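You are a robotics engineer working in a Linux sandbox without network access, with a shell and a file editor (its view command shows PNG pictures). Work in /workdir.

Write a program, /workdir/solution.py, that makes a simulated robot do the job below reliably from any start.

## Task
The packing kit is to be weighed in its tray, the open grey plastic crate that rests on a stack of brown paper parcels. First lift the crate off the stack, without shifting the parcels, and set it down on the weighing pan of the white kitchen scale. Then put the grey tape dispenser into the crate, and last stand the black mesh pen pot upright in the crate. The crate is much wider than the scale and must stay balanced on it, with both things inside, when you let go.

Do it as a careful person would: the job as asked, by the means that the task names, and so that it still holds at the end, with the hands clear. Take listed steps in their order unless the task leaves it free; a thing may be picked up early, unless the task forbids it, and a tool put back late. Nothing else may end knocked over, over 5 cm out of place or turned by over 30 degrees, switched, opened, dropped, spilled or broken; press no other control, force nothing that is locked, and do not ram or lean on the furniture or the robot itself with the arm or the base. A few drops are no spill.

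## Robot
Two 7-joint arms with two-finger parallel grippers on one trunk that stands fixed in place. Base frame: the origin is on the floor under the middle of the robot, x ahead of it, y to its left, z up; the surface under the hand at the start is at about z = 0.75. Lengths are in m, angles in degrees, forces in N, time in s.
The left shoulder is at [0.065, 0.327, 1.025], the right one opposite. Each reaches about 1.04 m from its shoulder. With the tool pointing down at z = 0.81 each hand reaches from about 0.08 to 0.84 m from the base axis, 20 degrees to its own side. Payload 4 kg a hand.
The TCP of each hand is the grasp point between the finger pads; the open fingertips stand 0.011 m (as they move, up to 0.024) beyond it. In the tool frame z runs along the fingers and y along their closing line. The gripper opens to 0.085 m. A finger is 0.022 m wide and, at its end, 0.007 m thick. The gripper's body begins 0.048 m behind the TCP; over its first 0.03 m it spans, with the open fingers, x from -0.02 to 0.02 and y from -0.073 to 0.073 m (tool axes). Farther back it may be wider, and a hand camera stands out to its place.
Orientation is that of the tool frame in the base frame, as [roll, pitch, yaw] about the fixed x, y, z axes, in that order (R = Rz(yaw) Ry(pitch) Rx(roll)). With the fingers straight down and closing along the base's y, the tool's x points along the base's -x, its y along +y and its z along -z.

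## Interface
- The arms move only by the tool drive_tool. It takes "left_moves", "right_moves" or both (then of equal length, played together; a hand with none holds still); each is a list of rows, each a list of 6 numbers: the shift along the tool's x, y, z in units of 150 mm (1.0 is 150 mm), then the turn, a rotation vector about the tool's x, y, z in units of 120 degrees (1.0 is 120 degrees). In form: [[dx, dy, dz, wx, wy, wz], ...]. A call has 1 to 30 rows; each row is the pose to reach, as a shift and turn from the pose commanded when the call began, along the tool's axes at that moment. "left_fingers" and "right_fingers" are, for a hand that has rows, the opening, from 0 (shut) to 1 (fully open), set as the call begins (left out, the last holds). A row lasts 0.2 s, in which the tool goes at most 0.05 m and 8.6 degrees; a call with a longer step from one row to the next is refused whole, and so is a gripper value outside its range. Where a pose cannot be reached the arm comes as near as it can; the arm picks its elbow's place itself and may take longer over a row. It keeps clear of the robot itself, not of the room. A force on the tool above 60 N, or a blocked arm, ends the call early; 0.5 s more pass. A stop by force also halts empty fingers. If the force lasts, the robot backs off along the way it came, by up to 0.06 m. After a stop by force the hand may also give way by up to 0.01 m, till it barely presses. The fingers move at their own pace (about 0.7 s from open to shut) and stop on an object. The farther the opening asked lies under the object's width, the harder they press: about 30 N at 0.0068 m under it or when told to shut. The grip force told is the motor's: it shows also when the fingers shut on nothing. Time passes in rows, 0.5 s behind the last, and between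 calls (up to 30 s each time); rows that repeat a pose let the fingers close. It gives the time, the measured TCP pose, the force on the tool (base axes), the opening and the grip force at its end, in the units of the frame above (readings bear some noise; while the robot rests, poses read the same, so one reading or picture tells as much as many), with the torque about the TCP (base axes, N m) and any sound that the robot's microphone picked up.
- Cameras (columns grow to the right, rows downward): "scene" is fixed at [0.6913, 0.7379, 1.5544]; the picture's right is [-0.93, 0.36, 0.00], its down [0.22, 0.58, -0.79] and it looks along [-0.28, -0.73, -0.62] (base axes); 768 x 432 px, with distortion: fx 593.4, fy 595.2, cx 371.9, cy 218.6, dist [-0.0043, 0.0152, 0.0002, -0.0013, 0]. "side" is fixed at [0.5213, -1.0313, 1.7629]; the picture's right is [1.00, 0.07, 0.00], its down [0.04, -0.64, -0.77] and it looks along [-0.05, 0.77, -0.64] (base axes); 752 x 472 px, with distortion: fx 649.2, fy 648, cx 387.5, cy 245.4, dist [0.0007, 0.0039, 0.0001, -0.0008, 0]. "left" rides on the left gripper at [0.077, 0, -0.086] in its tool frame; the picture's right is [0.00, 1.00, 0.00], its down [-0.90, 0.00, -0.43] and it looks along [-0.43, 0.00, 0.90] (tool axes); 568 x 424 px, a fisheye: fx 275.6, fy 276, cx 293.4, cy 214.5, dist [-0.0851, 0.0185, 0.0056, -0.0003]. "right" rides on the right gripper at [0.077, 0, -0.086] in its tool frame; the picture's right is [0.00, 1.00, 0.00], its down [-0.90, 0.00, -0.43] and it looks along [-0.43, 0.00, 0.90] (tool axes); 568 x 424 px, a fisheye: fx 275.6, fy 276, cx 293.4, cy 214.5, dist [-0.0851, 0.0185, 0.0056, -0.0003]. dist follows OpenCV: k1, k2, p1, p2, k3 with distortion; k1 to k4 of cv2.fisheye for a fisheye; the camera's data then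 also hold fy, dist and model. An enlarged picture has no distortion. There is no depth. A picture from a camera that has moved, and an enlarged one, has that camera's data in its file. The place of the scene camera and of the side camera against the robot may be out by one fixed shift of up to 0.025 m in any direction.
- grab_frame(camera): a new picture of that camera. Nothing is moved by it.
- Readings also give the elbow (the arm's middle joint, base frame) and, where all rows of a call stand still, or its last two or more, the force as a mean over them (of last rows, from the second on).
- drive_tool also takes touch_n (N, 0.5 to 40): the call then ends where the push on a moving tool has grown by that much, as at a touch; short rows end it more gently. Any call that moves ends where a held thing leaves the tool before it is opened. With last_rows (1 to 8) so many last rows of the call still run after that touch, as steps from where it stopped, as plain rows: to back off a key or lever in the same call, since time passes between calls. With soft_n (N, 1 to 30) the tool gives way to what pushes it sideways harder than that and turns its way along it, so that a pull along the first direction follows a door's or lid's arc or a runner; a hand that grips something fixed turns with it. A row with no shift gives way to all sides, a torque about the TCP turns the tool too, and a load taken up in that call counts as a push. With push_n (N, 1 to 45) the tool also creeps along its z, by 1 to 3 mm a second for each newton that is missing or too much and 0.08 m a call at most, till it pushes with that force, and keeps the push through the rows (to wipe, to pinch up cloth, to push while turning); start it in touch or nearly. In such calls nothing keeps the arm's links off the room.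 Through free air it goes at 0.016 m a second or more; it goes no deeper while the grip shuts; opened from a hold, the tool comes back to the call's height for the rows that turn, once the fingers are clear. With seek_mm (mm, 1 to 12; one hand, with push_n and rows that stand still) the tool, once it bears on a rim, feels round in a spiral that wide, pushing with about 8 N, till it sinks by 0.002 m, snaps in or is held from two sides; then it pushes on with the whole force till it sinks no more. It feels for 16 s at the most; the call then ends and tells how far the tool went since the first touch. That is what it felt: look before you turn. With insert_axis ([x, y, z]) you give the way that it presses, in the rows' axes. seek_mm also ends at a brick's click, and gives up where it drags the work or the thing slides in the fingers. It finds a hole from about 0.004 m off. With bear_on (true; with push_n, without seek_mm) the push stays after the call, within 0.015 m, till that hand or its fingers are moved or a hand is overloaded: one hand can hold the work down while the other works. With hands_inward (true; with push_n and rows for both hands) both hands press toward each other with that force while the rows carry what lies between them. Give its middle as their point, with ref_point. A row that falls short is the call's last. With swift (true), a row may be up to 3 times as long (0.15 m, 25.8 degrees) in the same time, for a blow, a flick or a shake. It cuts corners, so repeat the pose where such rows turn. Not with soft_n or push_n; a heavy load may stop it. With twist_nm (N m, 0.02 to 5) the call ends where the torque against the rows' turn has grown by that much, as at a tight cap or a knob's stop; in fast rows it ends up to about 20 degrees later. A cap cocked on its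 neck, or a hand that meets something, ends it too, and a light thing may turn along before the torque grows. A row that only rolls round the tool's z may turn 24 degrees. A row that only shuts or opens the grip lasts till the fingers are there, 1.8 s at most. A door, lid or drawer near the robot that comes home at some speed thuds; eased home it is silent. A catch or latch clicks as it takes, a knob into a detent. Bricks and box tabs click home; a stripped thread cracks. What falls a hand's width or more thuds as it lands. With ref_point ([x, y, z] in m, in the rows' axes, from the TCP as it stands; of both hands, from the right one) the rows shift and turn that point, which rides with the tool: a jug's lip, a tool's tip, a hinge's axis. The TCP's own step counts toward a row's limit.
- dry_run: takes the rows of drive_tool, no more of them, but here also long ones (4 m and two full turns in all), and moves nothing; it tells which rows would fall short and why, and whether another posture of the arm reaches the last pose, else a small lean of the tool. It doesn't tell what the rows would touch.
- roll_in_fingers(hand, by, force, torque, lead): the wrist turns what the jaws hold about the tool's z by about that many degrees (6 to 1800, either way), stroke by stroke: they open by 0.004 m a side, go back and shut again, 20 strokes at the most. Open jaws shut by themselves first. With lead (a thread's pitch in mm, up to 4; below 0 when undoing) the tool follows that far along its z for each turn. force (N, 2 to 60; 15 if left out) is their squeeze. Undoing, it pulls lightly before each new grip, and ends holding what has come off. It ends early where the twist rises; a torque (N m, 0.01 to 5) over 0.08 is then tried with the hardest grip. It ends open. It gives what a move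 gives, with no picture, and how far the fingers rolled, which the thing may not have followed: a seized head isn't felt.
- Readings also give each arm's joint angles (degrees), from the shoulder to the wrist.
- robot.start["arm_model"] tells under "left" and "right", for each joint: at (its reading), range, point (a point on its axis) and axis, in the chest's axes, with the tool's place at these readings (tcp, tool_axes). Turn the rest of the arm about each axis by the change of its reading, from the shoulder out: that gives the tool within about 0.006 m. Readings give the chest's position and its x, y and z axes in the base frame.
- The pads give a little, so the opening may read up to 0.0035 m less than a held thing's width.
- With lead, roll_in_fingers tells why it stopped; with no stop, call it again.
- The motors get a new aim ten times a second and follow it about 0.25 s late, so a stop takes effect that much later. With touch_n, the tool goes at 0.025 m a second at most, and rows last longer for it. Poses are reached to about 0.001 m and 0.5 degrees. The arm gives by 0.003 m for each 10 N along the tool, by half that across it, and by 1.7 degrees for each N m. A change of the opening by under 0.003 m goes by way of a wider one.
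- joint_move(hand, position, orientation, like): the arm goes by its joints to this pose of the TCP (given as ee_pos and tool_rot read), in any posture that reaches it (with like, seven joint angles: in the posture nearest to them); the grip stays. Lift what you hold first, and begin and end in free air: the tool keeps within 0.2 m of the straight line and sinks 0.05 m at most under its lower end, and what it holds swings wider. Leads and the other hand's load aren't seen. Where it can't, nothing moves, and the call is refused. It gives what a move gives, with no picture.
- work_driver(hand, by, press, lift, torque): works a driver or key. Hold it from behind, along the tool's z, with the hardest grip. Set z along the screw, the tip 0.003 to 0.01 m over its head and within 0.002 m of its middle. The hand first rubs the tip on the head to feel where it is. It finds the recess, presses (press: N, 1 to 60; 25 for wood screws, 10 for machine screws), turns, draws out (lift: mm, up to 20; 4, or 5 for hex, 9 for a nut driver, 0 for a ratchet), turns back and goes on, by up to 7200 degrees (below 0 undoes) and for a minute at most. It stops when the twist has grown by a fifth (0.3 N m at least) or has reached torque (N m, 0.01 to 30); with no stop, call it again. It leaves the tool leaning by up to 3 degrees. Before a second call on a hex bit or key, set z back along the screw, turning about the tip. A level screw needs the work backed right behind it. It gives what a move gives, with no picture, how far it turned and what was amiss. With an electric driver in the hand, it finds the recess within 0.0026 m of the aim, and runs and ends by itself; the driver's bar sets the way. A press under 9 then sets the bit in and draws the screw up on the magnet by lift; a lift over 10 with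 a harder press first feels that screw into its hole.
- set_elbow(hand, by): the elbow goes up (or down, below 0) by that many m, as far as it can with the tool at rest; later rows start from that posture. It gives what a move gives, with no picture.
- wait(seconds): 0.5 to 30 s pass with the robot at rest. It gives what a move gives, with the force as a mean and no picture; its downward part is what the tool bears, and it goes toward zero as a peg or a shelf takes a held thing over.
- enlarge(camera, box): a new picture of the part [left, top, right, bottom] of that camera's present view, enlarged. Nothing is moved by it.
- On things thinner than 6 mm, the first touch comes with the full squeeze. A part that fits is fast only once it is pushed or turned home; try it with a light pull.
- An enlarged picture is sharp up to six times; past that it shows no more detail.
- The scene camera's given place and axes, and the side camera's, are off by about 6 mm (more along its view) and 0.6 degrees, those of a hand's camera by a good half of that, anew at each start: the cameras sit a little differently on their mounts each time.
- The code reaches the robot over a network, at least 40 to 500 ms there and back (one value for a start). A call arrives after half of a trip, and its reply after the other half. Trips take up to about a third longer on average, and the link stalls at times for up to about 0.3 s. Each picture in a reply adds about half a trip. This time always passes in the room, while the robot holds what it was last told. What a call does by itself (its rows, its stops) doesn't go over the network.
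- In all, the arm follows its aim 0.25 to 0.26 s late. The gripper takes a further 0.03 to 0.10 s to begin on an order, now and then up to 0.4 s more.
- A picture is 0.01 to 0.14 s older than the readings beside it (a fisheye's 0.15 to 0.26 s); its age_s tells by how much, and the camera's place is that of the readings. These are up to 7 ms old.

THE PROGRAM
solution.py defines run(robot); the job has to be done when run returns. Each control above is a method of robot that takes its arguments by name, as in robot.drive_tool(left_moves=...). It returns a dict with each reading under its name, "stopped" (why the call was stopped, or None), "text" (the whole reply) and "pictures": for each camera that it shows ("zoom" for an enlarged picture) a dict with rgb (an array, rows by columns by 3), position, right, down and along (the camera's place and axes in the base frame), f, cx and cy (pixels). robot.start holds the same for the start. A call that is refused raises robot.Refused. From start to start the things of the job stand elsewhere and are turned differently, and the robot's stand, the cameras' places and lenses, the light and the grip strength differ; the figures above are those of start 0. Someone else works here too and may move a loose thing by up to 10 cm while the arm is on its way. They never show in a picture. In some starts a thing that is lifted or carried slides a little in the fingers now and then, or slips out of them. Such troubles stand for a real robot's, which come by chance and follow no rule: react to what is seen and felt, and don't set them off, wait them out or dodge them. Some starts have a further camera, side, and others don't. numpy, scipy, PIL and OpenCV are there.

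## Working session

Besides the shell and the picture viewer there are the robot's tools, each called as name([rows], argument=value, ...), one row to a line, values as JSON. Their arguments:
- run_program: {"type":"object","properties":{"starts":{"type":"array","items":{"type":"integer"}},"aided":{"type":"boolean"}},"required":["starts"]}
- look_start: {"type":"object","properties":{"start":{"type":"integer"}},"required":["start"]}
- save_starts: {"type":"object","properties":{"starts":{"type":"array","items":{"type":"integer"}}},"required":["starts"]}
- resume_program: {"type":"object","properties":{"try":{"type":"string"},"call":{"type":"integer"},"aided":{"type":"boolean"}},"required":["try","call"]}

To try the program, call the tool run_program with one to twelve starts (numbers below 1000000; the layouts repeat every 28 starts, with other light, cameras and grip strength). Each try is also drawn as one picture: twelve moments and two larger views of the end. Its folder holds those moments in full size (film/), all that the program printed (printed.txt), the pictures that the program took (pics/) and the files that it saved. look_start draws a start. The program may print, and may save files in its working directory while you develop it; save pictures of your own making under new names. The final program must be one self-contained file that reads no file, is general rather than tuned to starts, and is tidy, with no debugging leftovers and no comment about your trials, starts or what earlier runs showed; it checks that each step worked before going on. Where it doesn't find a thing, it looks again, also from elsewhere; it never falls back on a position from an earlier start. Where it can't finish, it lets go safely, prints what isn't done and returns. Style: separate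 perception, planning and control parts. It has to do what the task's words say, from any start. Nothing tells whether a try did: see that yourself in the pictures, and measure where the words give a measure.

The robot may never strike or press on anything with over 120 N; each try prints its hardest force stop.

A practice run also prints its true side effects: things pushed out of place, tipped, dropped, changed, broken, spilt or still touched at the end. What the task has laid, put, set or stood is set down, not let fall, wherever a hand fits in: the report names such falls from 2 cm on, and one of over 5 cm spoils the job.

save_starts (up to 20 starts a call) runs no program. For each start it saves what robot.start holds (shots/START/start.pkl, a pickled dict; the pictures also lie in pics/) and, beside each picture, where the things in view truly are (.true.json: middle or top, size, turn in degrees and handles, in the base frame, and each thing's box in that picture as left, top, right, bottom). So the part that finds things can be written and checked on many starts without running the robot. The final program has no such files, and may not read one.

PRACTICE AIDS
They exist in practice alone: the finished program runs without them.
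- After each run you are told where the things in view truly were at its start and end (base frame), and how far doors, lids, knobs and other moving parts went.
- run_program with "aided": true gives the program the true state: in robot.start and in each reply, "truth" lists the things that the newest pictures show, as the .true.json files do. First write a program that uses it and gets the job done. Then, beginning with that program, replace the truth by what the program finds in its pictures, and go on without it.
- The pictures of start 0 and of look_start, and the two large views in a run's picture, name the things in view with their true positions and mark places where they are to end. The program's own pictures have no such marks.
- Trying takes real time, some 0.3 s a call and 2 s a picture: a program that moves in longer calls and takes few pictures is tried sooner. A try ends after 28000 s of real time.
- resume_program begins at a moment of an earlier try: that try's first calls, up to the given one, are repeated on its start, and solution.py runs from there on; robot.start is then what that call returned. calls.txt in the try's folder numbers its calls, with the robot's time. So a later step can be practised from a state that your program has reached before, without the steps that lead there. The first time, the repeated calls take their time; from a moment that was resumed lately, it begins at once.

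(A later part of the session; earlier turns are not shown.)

View /workdir/dev/s1.png

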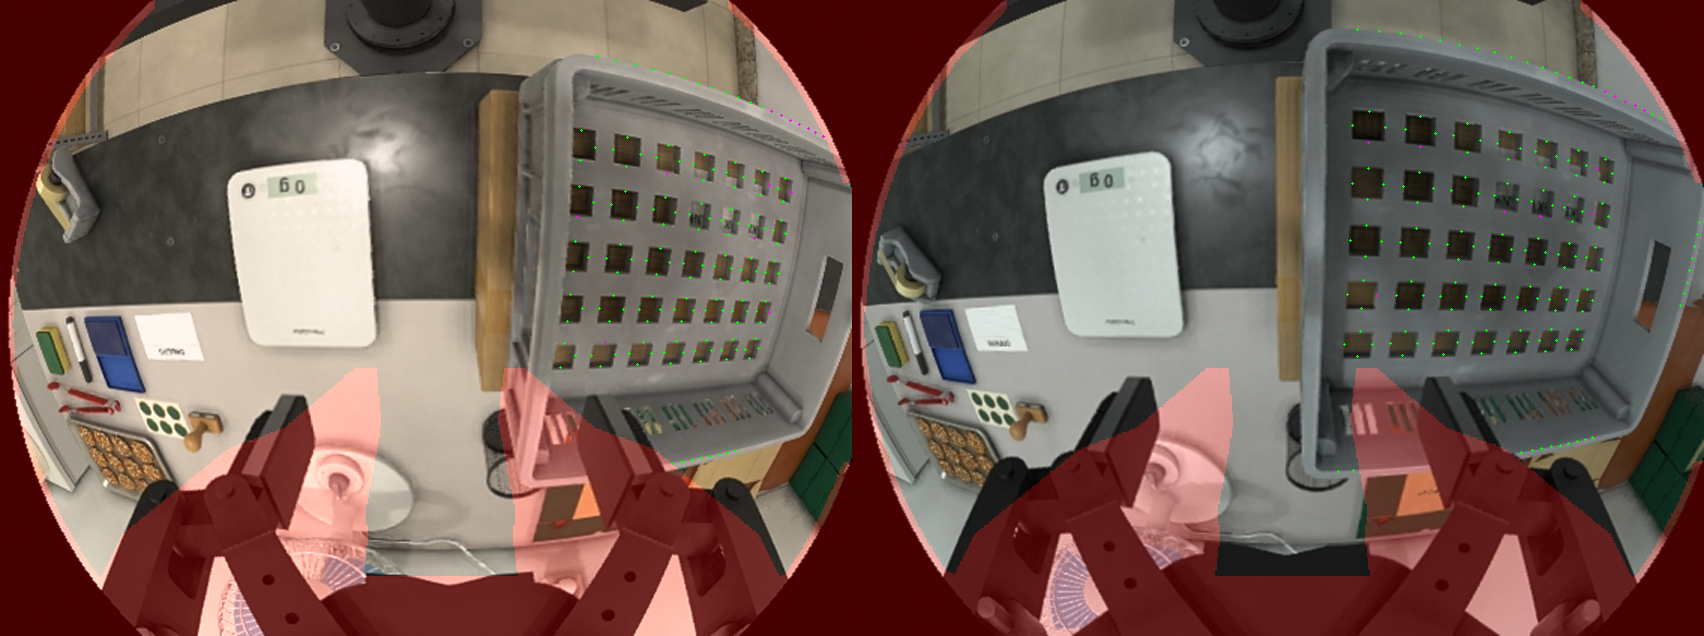

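```bash
cd /workdir && ls -la . dev runs && cat dev/p1_common.py
```

```text
.:
total 36
drwxr-xr-x  7 agent agent 4096 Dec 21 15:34 .
drwxr-xr-x 22 root  root  4096 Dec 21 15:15 ..
drwxr-xr-x  2 agent agent 4096 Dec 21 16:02 dev
drwxr-xr-x  2 agent agent 4096 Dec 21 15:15 pics
drwxr-xr-x 11 agent agent 4096 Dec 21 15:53 runs
drwxr-xr-x 42 agent agent 4096 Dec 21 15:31 shots
-rw-r--r--  1 agent agent 6668 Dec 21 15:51 solution.py
drwxr-xr-x  3 agent agent 4096 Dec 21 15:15 start0

dev:
total 2776
drwxr-xr-x 2 agent agent    4096 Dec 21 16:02 .
drwxr-xr-x 7 agent agent    4096 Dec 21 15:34 ..
-rw-r--r-- 1 agent agent    1700 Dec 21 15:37 cam.py
-rw-r--r-- 1 agent agent    6306 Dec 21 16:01 p1_common.py
-rw-r--r-- 1 agent agent   18680 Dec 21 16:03 p2_vision.py
-rw-r--r-- 1 agent agent 1381154 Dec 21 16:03 s1.png
-rw-r--r-- 1 agent agent 1390305 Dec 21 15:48 s2.png
-rw-r--r-- 1 agent agent     659 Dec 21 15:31 sheet.py
-rw-r--r-- 1 agent agent    1076 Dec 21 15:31 summ.py
-rw-r--r-- 1 agent agent    2231 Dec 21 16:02 t_dims.py
-rw-r--r-- 1 agent agent    2874 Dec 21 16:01 t_start.py
-rw-r--r-- 1 agent agent    2067 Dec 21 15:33 xlib.py

runs:
total 44
drwxr-xr-x 11 agent agent 4096 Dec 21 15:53 .
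drwxr-xr-x  7 agent agent 4096 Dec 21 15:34 ..
drwxr-xr-x  4 agent agent 4096 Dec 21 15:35 003_start12
drwxr-xr-x  4 agent agent 4096 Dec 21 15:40 004_start12
drwxr-xr-x  4 agent agent 4096 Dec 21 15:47 005_start12
drwxr-xr-x  4 agent agent 4096 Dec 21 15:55 006_start13
drwxr-xr-x  4 agent agent 4096 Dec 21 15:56 006_start14
drwxr-xr-x  4 agent agent 4096 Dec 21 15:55 006_start19
drwxr-xr-x  4 agent agent 4096 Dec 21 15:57 006_start21
drwxr-xr-x  4 agent agent 4096 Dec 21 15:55 006_start5
drwxr-xr-x  4 agent agent 4096 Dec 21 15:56 006_start8
"""Weigh the packing kit: crate onto the scale, then dispenser and pen pot into the crate.

Parts: dimensions and geometry, perception, planning, control, and the job itself.
A pose is a 4 x 4 matrix in the base frame. A thing's own frame has its origin in the
middle of its underside, z up.
"""
from dataclasses import dataclass

import cv2
import numpy as np
from scipy.spatial.transform import Rotation

# ======================================================================================
# Dimensions (m) and geometry
# ======================================================================================

HANDS = ("left", "right")
TABLE_Z = 0.75
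FULL_OPENING = 0.085

CRATE_SIZE = np.array([0.30, 0.36, 0.12])    # the handles are in the walls at +y and -y
CRATE_WALL = 0.010
CRATE_FLOOR = 0.012
STACK_SIZE = np.array([0.28, 0.40, 0.11])
SCALE_SIZE = np.array([0.22, 0.17, 0.018])   # the display and the button are at -x
PAN_MIDDLE = np.array([0.018, 0.0, 0.018])
PAN_SIZE = np.array([0.14, 0.146])
BUTTON_MIDDLE = np.array([-0.086, -0.055, 0.021])
BUTTON_RADIUS = 0.009
DISPENSER_SIZE = np.array([0.15, 0.058, 0.072])   # the roll is at +x
POT_RADIUS = 0.04
POT_HEIGHT = 0.098
FAN_FOOT_RADIUS = 0.105

X, Y, Z = np.eye(3)


def pose(position=(0.0, 0.0, 0.0), rotation=None):
    result = np.eye(4)
    result[:3, 3] = position
    if rotation is not None:
        result[:3, :3] = rotation
    return result


def turn(axis, degrees):
    """The pose that turns about an axis through the origin."""
    return pose(rotation=Rotation.from_rotvec(np.radians(degrees) * np.asarray(axis)).as_matrix())


def level_pose(x, y, z, yaw=0.0):
    return pose((x, y, z)) @ turn(Z, yaw)


def shifted(frame, offset):
    return pose(offset) @ frame


def nudged(frame, change):
    """The frame shifted and turned about its own origin by a 6-vector in base axes (m, rad)."""
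    return pose(frame[:3, 3] + change[:3], Rotation.from_rotvec(change[3:]).as_matrix() @ frame[:3, :3])


def place(frame, points):
    """Points given in a frame (or in each of a stack of frames), in the base frame."""
    turned = np.asarray(points, float) @ np.swapaxes(frame[..., :3, :3], -1, -2)
    return turned + (frame[:3, 3] if frame.ndim == 2 else frame[..., None, :3, 3])


def local(frame, points):
    return (np.asarray(points, float) - frame[:3, 3]) @ frame[:3, :3]


def yaw_of(frame):
    return np.degrees(np.arctan2(frame[1, 0], frame[0, 0]))


def tilt_of(frame):
    return np.degrees(np.arccos(np.clip(frame[2, 2], -1.0, 1.0)))


def distance(a, b):
    return float(np.linalg.norm(a[:3, 3] - b[:3, 3]))


def angle_between(a, b):
    return float(np.degrees(Rotation.from_matrix(a[:3, :3].T @ b[:3, :3]).magnitude()))


def wrap(degrees):
    return (degrees + 180.0) % 360.0 - 180.0


def unit(vectors):
    vectors = np.asarray(vectors, float)
    return vectors / (np.linalg.norm(vectors, axis=-1, keepdims=True) + 1e-12)


@dataclass
class Solid:
    """A box, or a cylinder along its own z, given by its middle's pose and its half sizes."""
    frame: np.ndarray
    half: np.ndarray
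    round: bool = False

    def gap(self, points):
        """The signed distance of points from the surface."""
        inner = np.abs(local(self.frame, points))
        if self.round:
            beyond = np.stack([np.hypot(inner[..., 0], inner[..., 1]) - self.half[0],
                               inner[..., 2] - self.half[2]], axis=-1)
        else:
            beyond = inner - self.half
        return np.linalg.norm(np.maximum(beyond, 0.0), axis=-1) + np.minimum(beyond.max(axis=-1), 0.0)

    def hides(self, points, eye):
        """Whether the bounding box lies between the eye and each point."""
        start = local(self.frame, eye)
        ray = local(self.frame, points) - start
        ray = np.where(np.abs(ray) < 1e-9, 1e-9, ray)
        first, second = (-self.half - start) / ray, (self.half - start) / ray
        enter, leave = np.minimum(first, second).max(axis=-1), np.maximum(first, second).min(axis=-1)
        return (enter < leave) & (leave > 0.0) & (enter < 1.0 - 0.004 / np.linalg.norm(ray, axis=-1))


def block(frame, size, offset=(0.0, 0.0, 0.0), round=False):
    """A solid whose underside's middle lies at an offset in the frame."""
    half = np.asarray(size, float) / 2
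    return Solid(frame @ pose(np.asarray(offset) + half[2] * Z), half, round)


def solids_of(kind, frame):
    """The room that a thing takes up."""
    if kind == "crate":
        depth, length, height = CRATE_SIZE
        return ([block(frame, (depth, length, CRATE_FLOOR))]
                + [block(frame, (CRATE_WALL, length, height), side * (depth - CRATE_WALL) / 2 * X) for side in (-1, 1)]
                + [block(frame, (depth, CRATE_WALL, height), side * (length - CRATE_WALL) / 2 * Y) for side in (-1, 1)])
    if kind == "pot":
        return [block(frame, (2 * POT_RADIUS, 2 * POT_RADIUS, POT_HEIGHT), round=True)]
    if kind == "fan":
        head = frame @ pose((0.0, 0.0, 0.265)) @ turn(Y, 90)
        return [block(frame, (2 * FAN_FOOT_RADIUS, 2 * FAN_FOOT_RADIUS, 0.02), round=True),
                block(frame, (0.16, 0.07, 0.06)),
                block(frame, (0.07, 0.07, 0.25), round=True),
                block(head, (0.27, 0.27, 0.10), -0.08 * Z, round=True),
                block(head, (0.12, 0.12, 0.12), round=True)]
    return [block(frame, {"stack": STACK_SIZE, "scale": SCALE_SIZE, "dispenser": DISPENSER_SIZE}[kind])]


def hand_balls(opening):
    """Balls (x, y, z, radius) in the tool frame that cover a hand, its camera and its wrist."""
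    tip = 0.024 - 0.013 * (opening / FULL_OPENING) ** 2
    balls = [(0.080, 0.0, -0.095, 0.026), (0.050, 0.0, -0.125, 0.025), (0.060, 0.0, -0.185, 0.035),
             (-0.045, 0.0, -0.140, 0.025), (0.0, 0.0, -0.080, 0.030)]
    balls += [(0.0, 0.0, z, 0.047) for z in (-0.12, -0.17, -0.22, -0.27, -0.32)]
    for side in (-1, 1):
        pad = side * (opening / 2 + 0.004)
        balls += [(x, pad, tip - back, 0.004) for x in (-0.007, 0.007) for back in (0.004, 0.019, 0.034)]
        balls += [(0.0, pad + side * 0.008, tip - 0.040, 0.012),
                  (0.0, side * (0.020 + 0.38 * opening), tip - 0.062, 0.019),
                  (0.0, side * (0.042 + 0.12 * opening), -0.075, 0.021)]
    return np.array(balls)
```

```bash
cd /workdir && cat dev/p2_vision.py
```

```text
# ======================================================================================
# Perception: pictures, shape models, search and fit
# ======================================================================================

# Which colour channel grows toward the inner side of an edge (log brightness, yellowness).
BRIGHTER, DARKER, YELLOWER, EITHER = (1.0, 0.0), (-1.0, 0.0), (0.0, 2.0), (0.0, 0.0)
NO_FACE = np.zeros(3)


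class View:
    """One picture with its camera's model."""

    def __init__(self, name, picture, tool=None, opening=None):
        self.name, self.picture, self.tool = name, picture, tool
        axes = Rotation.from_matrix(np.array([picture["right"], picture["down"], picture["along"]]).T)
        self.stated = pose(picture["position"], axes.as_matrix())
        self.frame = self.stated
        self.height, self.width = picture["rgb"].shape[:2]
        self.usable = self._usable_pixels(opening)
        logs = np.log(picture["rgb"].astype(np.float32) + 15.0)
        colours = np.dstack([logs.mean(axis=2), logs[..., :2].mean(axis=2) - logs[..., 2]])
        self.sharp = cv2.GaussianBlur(colours, (0, 0), 0.7)
        self.soft = cv2.GaussianBlur(colours, (0, 0), 1.1)

    def _usable_pixels(self, opening):
        """All but the black corners of a fisheye and the hand's own parts."""
        mask = np.ones((self.height, self.width), np.uint8)
        if self.tool is None:
            return mask
        dark = (cv2.blur(self.picture["rgb"].max(axis=2), (5, 5)) < 8).astype(np.uint8)
        labels = cv2.connectedComponents(dark)[1]
        corners = [label for label in labels[[0, 0, -1, -1], [0, -1, 0, -1]] if label]
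        mask[cv2.dilate(np.isin(labels, corners).astype(np.uint8), np.ones((11, 11))) > 0] = 0
        balls = hand_balls(opening)
        corners = np.array([(x, y, z) for x in (-1, 1) for y in (-1, 1) for z in (-1, 1)]) * 0.8
        for side in (-1, 1):
            chain = balls[side * balls[:, 1] > 0]
            for group in (chain[:7], chain[6:8], chain[7:]):
                points = (group[:, None, :3] + group[:, None, 3:] * corners).reshape(-1, 3)
                outline = cv2.convexHull(self.project(place(self.tool, points)).astype(np.int32))
                cv2.fillConvexPoly(mask, outline, 0)
        palm = self.project(place(self.tool, [(0.0, 0.0, -0.045)]))[0]
        mask[int(palm[1]):] = 0
        return mask

    @property
    def eye(self):
        return self.frame[:3, 3]

    def project(self, points, frame=None):
        """Pixel coordinates of points; far outside the picture for those that the lens can't see."""
        picture = self.picture
        inner = local(self.frame if frame is None else frame, points)
        x, y, z = inner[..., 0], inner[..., 1], inner[..., 2]
        if picture.get("model") == "fisheye":
            radius = np.hypot(x, y) + 1e-9
            angle = np.minimum(np.arctan2(radius, z), 1.6)
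            gain = angle * np.polyval([*picture["dist"][::-1], 1.0], angle ** 2) / radius
            x, y = x * gain, y * gain
        else:
            x, y = np.clip(x / np.maximum(z, 1e-3), -2, 2), np.clip(y / np.maximum(z, 1e-3), -2, 2)
            k1, k2, p1, p2, k3 = picture.get("dist", np.zeros(5))
            square = x * x + y * y
            gain = np.polyval([k3, k2, k1, 1.0], np.minimum(square, 1.0))
            x, y = (x * gain + 2 * p1 * x * y + p2 * (square + 2 * x * x),
                    y * gain + 2 * p2 * x * y + p1 * (square + 2 * y * y))
        return np.stack([picture["f"] * x + picture["cx"], picture.get("fy", picture["f"]) * y + picture["cy"]], -1)

    def shows(self, pixels):
        columns, rows = np.moveaxis(np.round(pixels).astype(int), -1, 0)
        inside = (columns > 1) & (columns < self.width - 2) & (rows > 1) & (rows < self.height - 2)
        return inside & (self.usable[rows * inside, columns * inside] > 0)

    @staticmethod
    def read(image, pixels):
        return cv2.remap(image, pixels.astype(np.float32), None, cv2.INTER_LINEAR, borderMode=cv2.BORDER_REPLICATE)

    def from_above(self, xs, ys, z):
        """The picture laid on the level plane at height z (rows along x), and where it is known."""
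        grid = np.dstack(np.broadcast_arrays(xs[:, None], ys[None, :], z))
        pixels = self.project(grid)
        return self.read(self.soft, pixels), self.shows(pixels)


class Shape:
    """Short pieces of a thing's edges in its own frame.

    Each has a direction, the way to the edge's inner side, the colour step expected there, and
    may be an edge only while one face looks toward the camera and another one looks away.
    The telling pieces are those by which the thing is searched for.
    """

    def __init__(self, period, yaw_step, reach, bar):
        self.period, self.yaw_step = period, yaw_step    # degrees after which it repeats; search step
        self.reach, self.bar = reach, bar                # m to probe beside an edge; score that counts as found
        self.pieces = []

    def line(self, start, end, inward, colour, spacing, facing=NO_FACE, averted=NO_FACE, telling=True):
        start, end = np.asarray(start, float), np.asarray(end, float)
        count = max(1, round(np.linalg.norm(end - start) / spacing))
        for share in (np.arange(count) + 0.5) / count:
            self.pieces.append(np.concatenate([start + share * (end - start), unit(end - start), inward,
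                                               facing, averted, colour, [telling]]))

    def loop(self, corners, colour, spacing, **faces):
        """The closed level outline through the corners, which run counter-clockwise."""
        for start, end in zip(corners, np.roll(corners, -1, axis=0)):
            self.line(start, end, unit(np.cross(Z, end - start)), colour, spacing, **faces)

    def circle(self, middle, radius, colour, count, **faces):
        angles = np.arange(count) * 2 * np.pi / count
        rim = radius / np.cos(np.pi / count) * np.stack([np.cos(angles), np.sin(angles), 0 * angles], axis=1)
        self.loop(np.asarray(middle) + rim, colour, np.inf, **faces)

    def finish(self):
        table = np.array(self.pieces)
        self.points, self.along, self.inward, self.facing, self.averted = np.split(table[:, :15], 5, axis=1)
        self.colour, self.telling = table[:, 15:17], table[:, 17] > 0
        return self


def rounded_rectangle(size, radius, z):
    corners = []
    for quarter, (sx, sy) in enumerate([(1, 1), (-1, 1), (-1, -1), (1, -1)]):
        for angle in np.radians(90 * quarter + np.array([0, 30, 60, 90])):
            corners.append((sx * (size[0] / 2 - radius) + radius * np.cos(angle),
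                            sy * (size[1] / 2 - radius) + radius * np.sin(angle), z))
    return np.array(corners)


def crate_shape():
    shape = Shape(period=180, yaw_step=4, reach=0.006, bar=0.5)
    for row in range(-2, 3):
        for column in range(-3, 4):
            middle = np.array([0.048 * row, 0.043 * column, CRATE_FLOOR])
            for side in (X, Y, -X, -Y):
                edge, across = middle + 0.013 * side, 0.008 * np.cross(Z, side)
                shape.line(edge - across, edge + across, -side, EITHER, 0.016, telling=(row + column) % 2 == 0)
    for side, across in ((X, Y), (-X, Y), (Y, X), (-Y, X)):
        edge = side * CRATE_SIZE / 2 + (CRATE_SIZE[2] - 0.002) * Z
        half = across * (CRATE_SIZE / 2 - 0.02)
        shape.line(edge - half, edge + half, -side, EITHER, 0.012, averted=side)
    return shape.finish()


def stack_shape():
    shape = Shape(period=180, yaw_step=4, reach=0.006, bar=0.4)
    for side, across in ((X, Y), (-X, Y), (Y, X), (-Y, X)):
        edge, half, up = side * STACK_SIZE / 2, across * (STACK_SIZE / 2 - 0.01), STACK_SIZE[2] * Z
        shape.line(edge - half, edge + half, unit(Z - side), YELLOWER, 0.01, facing=side)
        shape.line(edge - half + up, edge + half + up, -side, YELLOWER, 0.01, averted=side)
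        for end in (-1, 1):
            corner = edge + end * across * STACK_SIZE / 2
            shape.line(corner, corner + up, -end * across, YELLOWER, 0.008, facing=side, averted=end * across,
                       telling=False)
    return shape.finish()


def scale_shape():
    shape = Shape(period=360, yaw_step=4, reach=0.005, bar=0.6)
    shape.loop(rounded_rectangle(SCALE_SIZE, 0.02, SCALE_SIZE[2] - 0.001), BRIGHTER, 0.012)
    shape.circle(BUTTON_MIDDLE - 0.001 * Z, BUTTON_RADIUS, DARKER, 12)
    return shape.finish()


def dispenser_shape():
    shape = Shape(period=360, yaw_step=8, reach=0.004, bar=0.55)
    cutter, crest = np.array([-0.066, 0.0, 0.056]), np.array([0.020, 0.0, 0.0715])
    roll = [np.array([0.026 + 0.031 * np.cos(angle), 0.0, 0.041 + 0.031 * np.sin(angle)])
            for angle in np.radians([100, 80, 60, 40])]
    profile = [(-0.072, 0.0, 0.053), (-0.060, 0.0, 0.054), (-0.045, 0.0, 0.034), (-0.030, 0.0, 0.032),
               (0.0, 0.0, 0.038), (0.030, 0.0, 0.050), (0.050, 0.0, 0.043), (0.068, 0.0, 0.030)]
    for side in (Y, -Y):
        band, wall = 0.0095 * side, (DISPENSER_SIZE[1] / 2 - 0.0005) * side
        shape.line(cutter + band, 0.3 * cutter + 0.7 * crest + band, -side, YELLOWER, 0.006)
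        shape.line(0.3 * cutter + 0.7 * crest + band, crest + band, -side, YELLOWER, 0.006, averted=side - 0.1 * Z)
        for start, end in zip(roll, roll[1:]):
            shape.line(start + band, end + band, -side, YELLOWER, 0.006, averted=side - 0.1 * Z)
        for start, end in zip(profile, profile[1:]):
            shape.line(start + wall, end + wall, -side, EITHER, 0.009, averted=side, telling=False)
        shape.line(wall + (-0.07, 0, 0.003), wall + (0.07, 0, 0.003), unit(Z - side), BRIGHTER, 0.01, facing=side,
                   telling=False)
        hub = np.array([0.026, 0.0, 0.050]) + 0.0175 * side
        for end in (X, -X):
            shape.line(hub + 0.0145 * end - 0.004 * Y, hub + 0.0145 * end + 0.004 * Y, -end, DARKER, 0.004,
                       averted=-side - 0.3 * Z, telling=False)
    shape.line(cutter - 0.008 * Y, cutter + 0.008 * Y, X, YELLOWER, 0.003)
    shape.line(roll[-1] + (0.004, -0.008, -0.007), roll[-1] + (0.004, 0.008, -0.007), -X, YELLOWER, 0.004)
    for end, top in ((-X, 0.053), (X, 0.022)):
        edge = end * (DISPENSER_SIZE[0] / 2 - 0.001)
        shape.line(edge + (0, -0.025, top), edge + (0, 0.025, top), -end, EITHER, 0.007, averted=end, telling=False)
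        shape.line(edge + (0, -0.025, 0.003), edge + (0, 0.025, 0.003), unit(Z - end), BRIGHTER, 0.007, facing=end,
                   telling=False)
    return shape.finish()


def pot_shape():
    shape = Shape(period=0, yaw_step=8, reach=0.003, bar=0.6)
    shape.circle((0.0, 0.0, POT_HEIGHT - 0.004), POT_RADIUS + 0.0005, DARKER, 32)
    shape.circle((0.0, 0.0, POT_HEIGHT - 0.004), POT_RADIUS - 0.0035, BRIGHTER, 24)
    shape.circle((0.0, 0.0, 0.003), POT_RADIUS, DARKER, 28)
    return shape.finish()


def fan_shape():
    shape = Shape(period=360, yaw_step=12, reach=0.005, bar=0.45)
    shape.circle((0.0, 0.0, 0.008), FAN_FOOT_RADIUS - 0.002, BRIGHTER, 48)
    shape.circle((-0.06, 0.0, 0.04), 0.015, DARKER, 8)
    return shape.finish()


SHAPES = {"crate": crate_shape(), "stack": stack_shape(), "scale": scale_shape(),
          "dispenser": dispenser_shape(), "pot": pot_shape(), "fan": fan_shape()}


def candidates(view, shape, attitudes, middle, radius, count):
    """Likely poses within a radius of a point: each attitude is slid over the picture seen from above.

    An attitude is a pose above the base frame's origin, so it fixes height and orientation.
    """
    step = shape.reach * 0.75
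    cells, margin = int(radius / step), int((np.linalg.norm(shape.points, axis=1).max() + 0.02) / step)
    ticks = np.arange(-cells - margin, cells + margin + 1) * step
    size = 2 * cells + 1
    layers = {}

    def probe(point):
        level = round(point[2] / 0.005)
        if level not in layers:
            colours, known = view.from_above(middle[0] + ticks, middle[1] + ticks, level * 0.005)
            layers[level] = np.where(known, np.moveaxis(colours, 2, 0), np.float32(np.nan))
        row, column = margin + np.round(point[:2] / step).astype(int)
        return layers[level][:, row:row + size, column:column + size]

    best, choice = np.full((size, size), -np.inf, np.float32), np.zeros((size, size), int)
    telling = shape.telling
    for index, attitude in enumerate(attitudes):
        inner = place(attitude, (shape.points + shape.reach * shape.inward)[telling])
        outer = place(attitude, (shape.points - shape.reach * shape.inward)[telling])
        total = np.zeros((size, size), np.float32)
        for a, b, colour in zip(inner, outer, shape.colour[telling]):
            if colour.any():
                channel = int(colour[1] != 0)
                vote = np.clip((probe(a)[channel] - probe(b)[channel]) * np.float32(colour[channel] / 0.2), -1, 1)
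            else:
                vote = np.minimum(np.abs(probe(a) - probe(b)).sum(axis=0) / 0.2, 1.5) - 0.5
            total += cv2.patchNaNs(vote, 0)
        choice[total > best] = index
        best = np.maximum(best, total)
    peaks = np.argwhere(best >= cv2.dilate(best, np.ones((7, 7), np.uint8)))
    peaks = peaks[np.argsort(-best[tuple(peaks.T)])[:count]]
    return [shifted(attitudes[choice[row, column]], (middle[0] + (row - cells) * step,
                                                     middle[1] + (column - cells) * step, 0.0))
            for row, column in peaks if best[row, column] > 0.15 * telling.sum()]


@dataclass
class Matches:
    """Edge pieces of a shape and the places in one picture where they were seen."""
    view: View
    points: np.ndarray
    pixels: np.ndarray
    normals: np.ndarray
    weights: np.ndarray

    def errors(self, frame, camera=None):
        return np.sum((self.view.project(place(frame, self.points), camera) - self.pixels) * self.normals, axis=1)


def match_edges(view, shape, frame, reach, screens):
    """Looks across each visible edge piece, up to reach pixels either way, for its colour step."""
    points, axes = place(frame, shape.points), frame[:3, :3].T
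    pixels, to_eye = view.project(points), view.eye - points
    visible = (view.shows(pixels) & (np.sum(shape.facing @ axes * to_eye, axis=1) >= 0)
               & (np.sum(shape.averted @ axes * to_eye, axis=1) <= 0))
    for screen in screens:
        visible &= ~screen.hides(points, view.eye)
    if visible.sum() < 12:
        return None
    points, pixels, colour = points[visible], pixels[visible], shape.colour[visible]
    tangents = unit(view.project(points + 0.001 * shape.along[visible] @ axes) - pixels)
    normals = np.stack([-tangents[:, 1], tangents[:, 0]], axis=1)
    inward = view.project(points + 0.001 * shape.inward[visible] @ axes) - pixels
    normals *= np.where(np.sum(normals * inward, axis=1) < 0, -1, 1)[:, None]
    offsets = np.arange(-round(2 * reach) - 4, round(2 * reach) + 5) / 2
    across = pixels[:, None] + offsets[:, None] * normals[:, None]
    profile = np.mean([view.read(view.sharp, across + aside * tangents[:, None]) for aside in (-1.5, 0, 1.5)], axis=0)
    steps, offsets = profile[:, 6:] - profile[:, :-6], offsets[3:-3]
    strength = np.where(colour.any(axis=1)[:, None], np.sum(steps * colour[:, None], axis=2),
                        np.linalg.norm(steps * (1.0, 1.5), axis=2))
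    left, middle, right = strength[:, :-2], strength[:, 1:-1], strength[:, 2:]
    offsets = offsets[1:-1]
    merit = np.where((middle >= left) & (middle > right), np.maximum(middle, 0), 0)
    pick = np.arange(len(points)), np.argmax(np.sqrt(merit) * np.exp(-0.5 * (offsets / reach) ** 2), axis=1)
    curvature = np.maximum(2 * middle[pick] - left[pick] - right[pick], 1e-6)
    found = offsets[pick[1]] + np.clip(0.25 * (right[pick] - left[pick]) / curvature, -0.25, 0.25)
    weights = np.clip((merit[pick] - 0.03) / 0.09, 0.0, 1.0)
    return Matches(view, shape.points[visible], pixels + found[:, None] * normals, normals, weights)


def solve(errors_of, weights, spread, softness):
    """Robust least squares for a change whose parts are expected to lie within the given spread."""
    free = np.flatnonzero(spread)
    basis = np.diag(spread)[free]
    change = np.zeros(len(free))
    errors = errors_of(change @ basis)
    slopes = np.stack([(errors_of(0.01 * row) - errors) / 0.01 for row in basis], axis=1)
    for scale in (3.0, 2.0, 1.4, 1.0, 1.0):
        trust = weights / (1.0 + ((errors + slopes @ change) / (scale * softness)) ** 2)
        change = np.linalg.solve(slopes.T @ (trust[:, None] * slopes) + np.eye(len(free)), -slopes.T @ (trust * errors))
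    return change @ basis


@dataclass
class Sighting:
    frame: np.ndarray
    score: float      # the share of the visible edge pieces that the picture bears out
    seen: float       # the share of all edge pieces that are borne out
    matches: list


# How far a fit may shift (m) and turn (rad) a thing: standing on a known surface, or anywhere.
RESTING = np.array([0.01, 0.01, 0.0, 0.0, 0.0, 0.1])
ANYHOW = np.array([0.01, 0.01, 0.005, 0.05, 0.05, 0.1])


def fit(views, kind, frame, freedom=RESTING, screens=(), slack=0.008):
    """Draws a shape from a pose that is right to within slack onto the edges in the pictures."""
    shape = SHAPES[kind]
    for share in (1.0, 1.0, 0.6, 0.35, 0.2, 0.0):
        own_walls = solids_of(kind, frame)[1:] if kind == "crate" else []
        scales = [view.picture["f"] / np.linalg.norm(view.eye - frame[:3, 3]) for view in views]
        matches = [match_edges(view, shape, frame, max(share * slack * scale, 0.0015 * scale, 2.0),
                               [*screens, *own_walls]) for view, scale in zip(views, scales)]
        matches = [m for m in matches if m is not None]
        if not matches:
            return Sighting(frame, 0.0, 0.0, [])
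        weights = np.concatenate([m.weights for m in matches])
        softness = max(0.3 * share * slack * np.mean(scales), 0.0008 * np.mean(scales), 1.0)
        frame = nudged(frame, solve(lambda change: np.concatenate([m.errors(nudged(frame, change)) for m in matches]),
                                    weights, freedom, softness))
    errors = np.concatenate([m.errors(frame) for m in matches])
    borne_out = weights * np.exp(-0.5 * (errors / (1.3 * softness)) ** 2)
    return Sighting(frame, borne_out.mean(), borne_out.sum() / len(shape.points) / len(matches), matches)


def upright_attitudes(kind, z, yaws=None):
    shape = SHAPES[kind]
    if yaws is None:
        yaws = np.arange(-shape.period / 2, shape.period / 2, shape.yaw_step) if shape.period else [0.0]
    return [level_pose(0.0, 0.0, z, yaw) for yaw in yaws]
```

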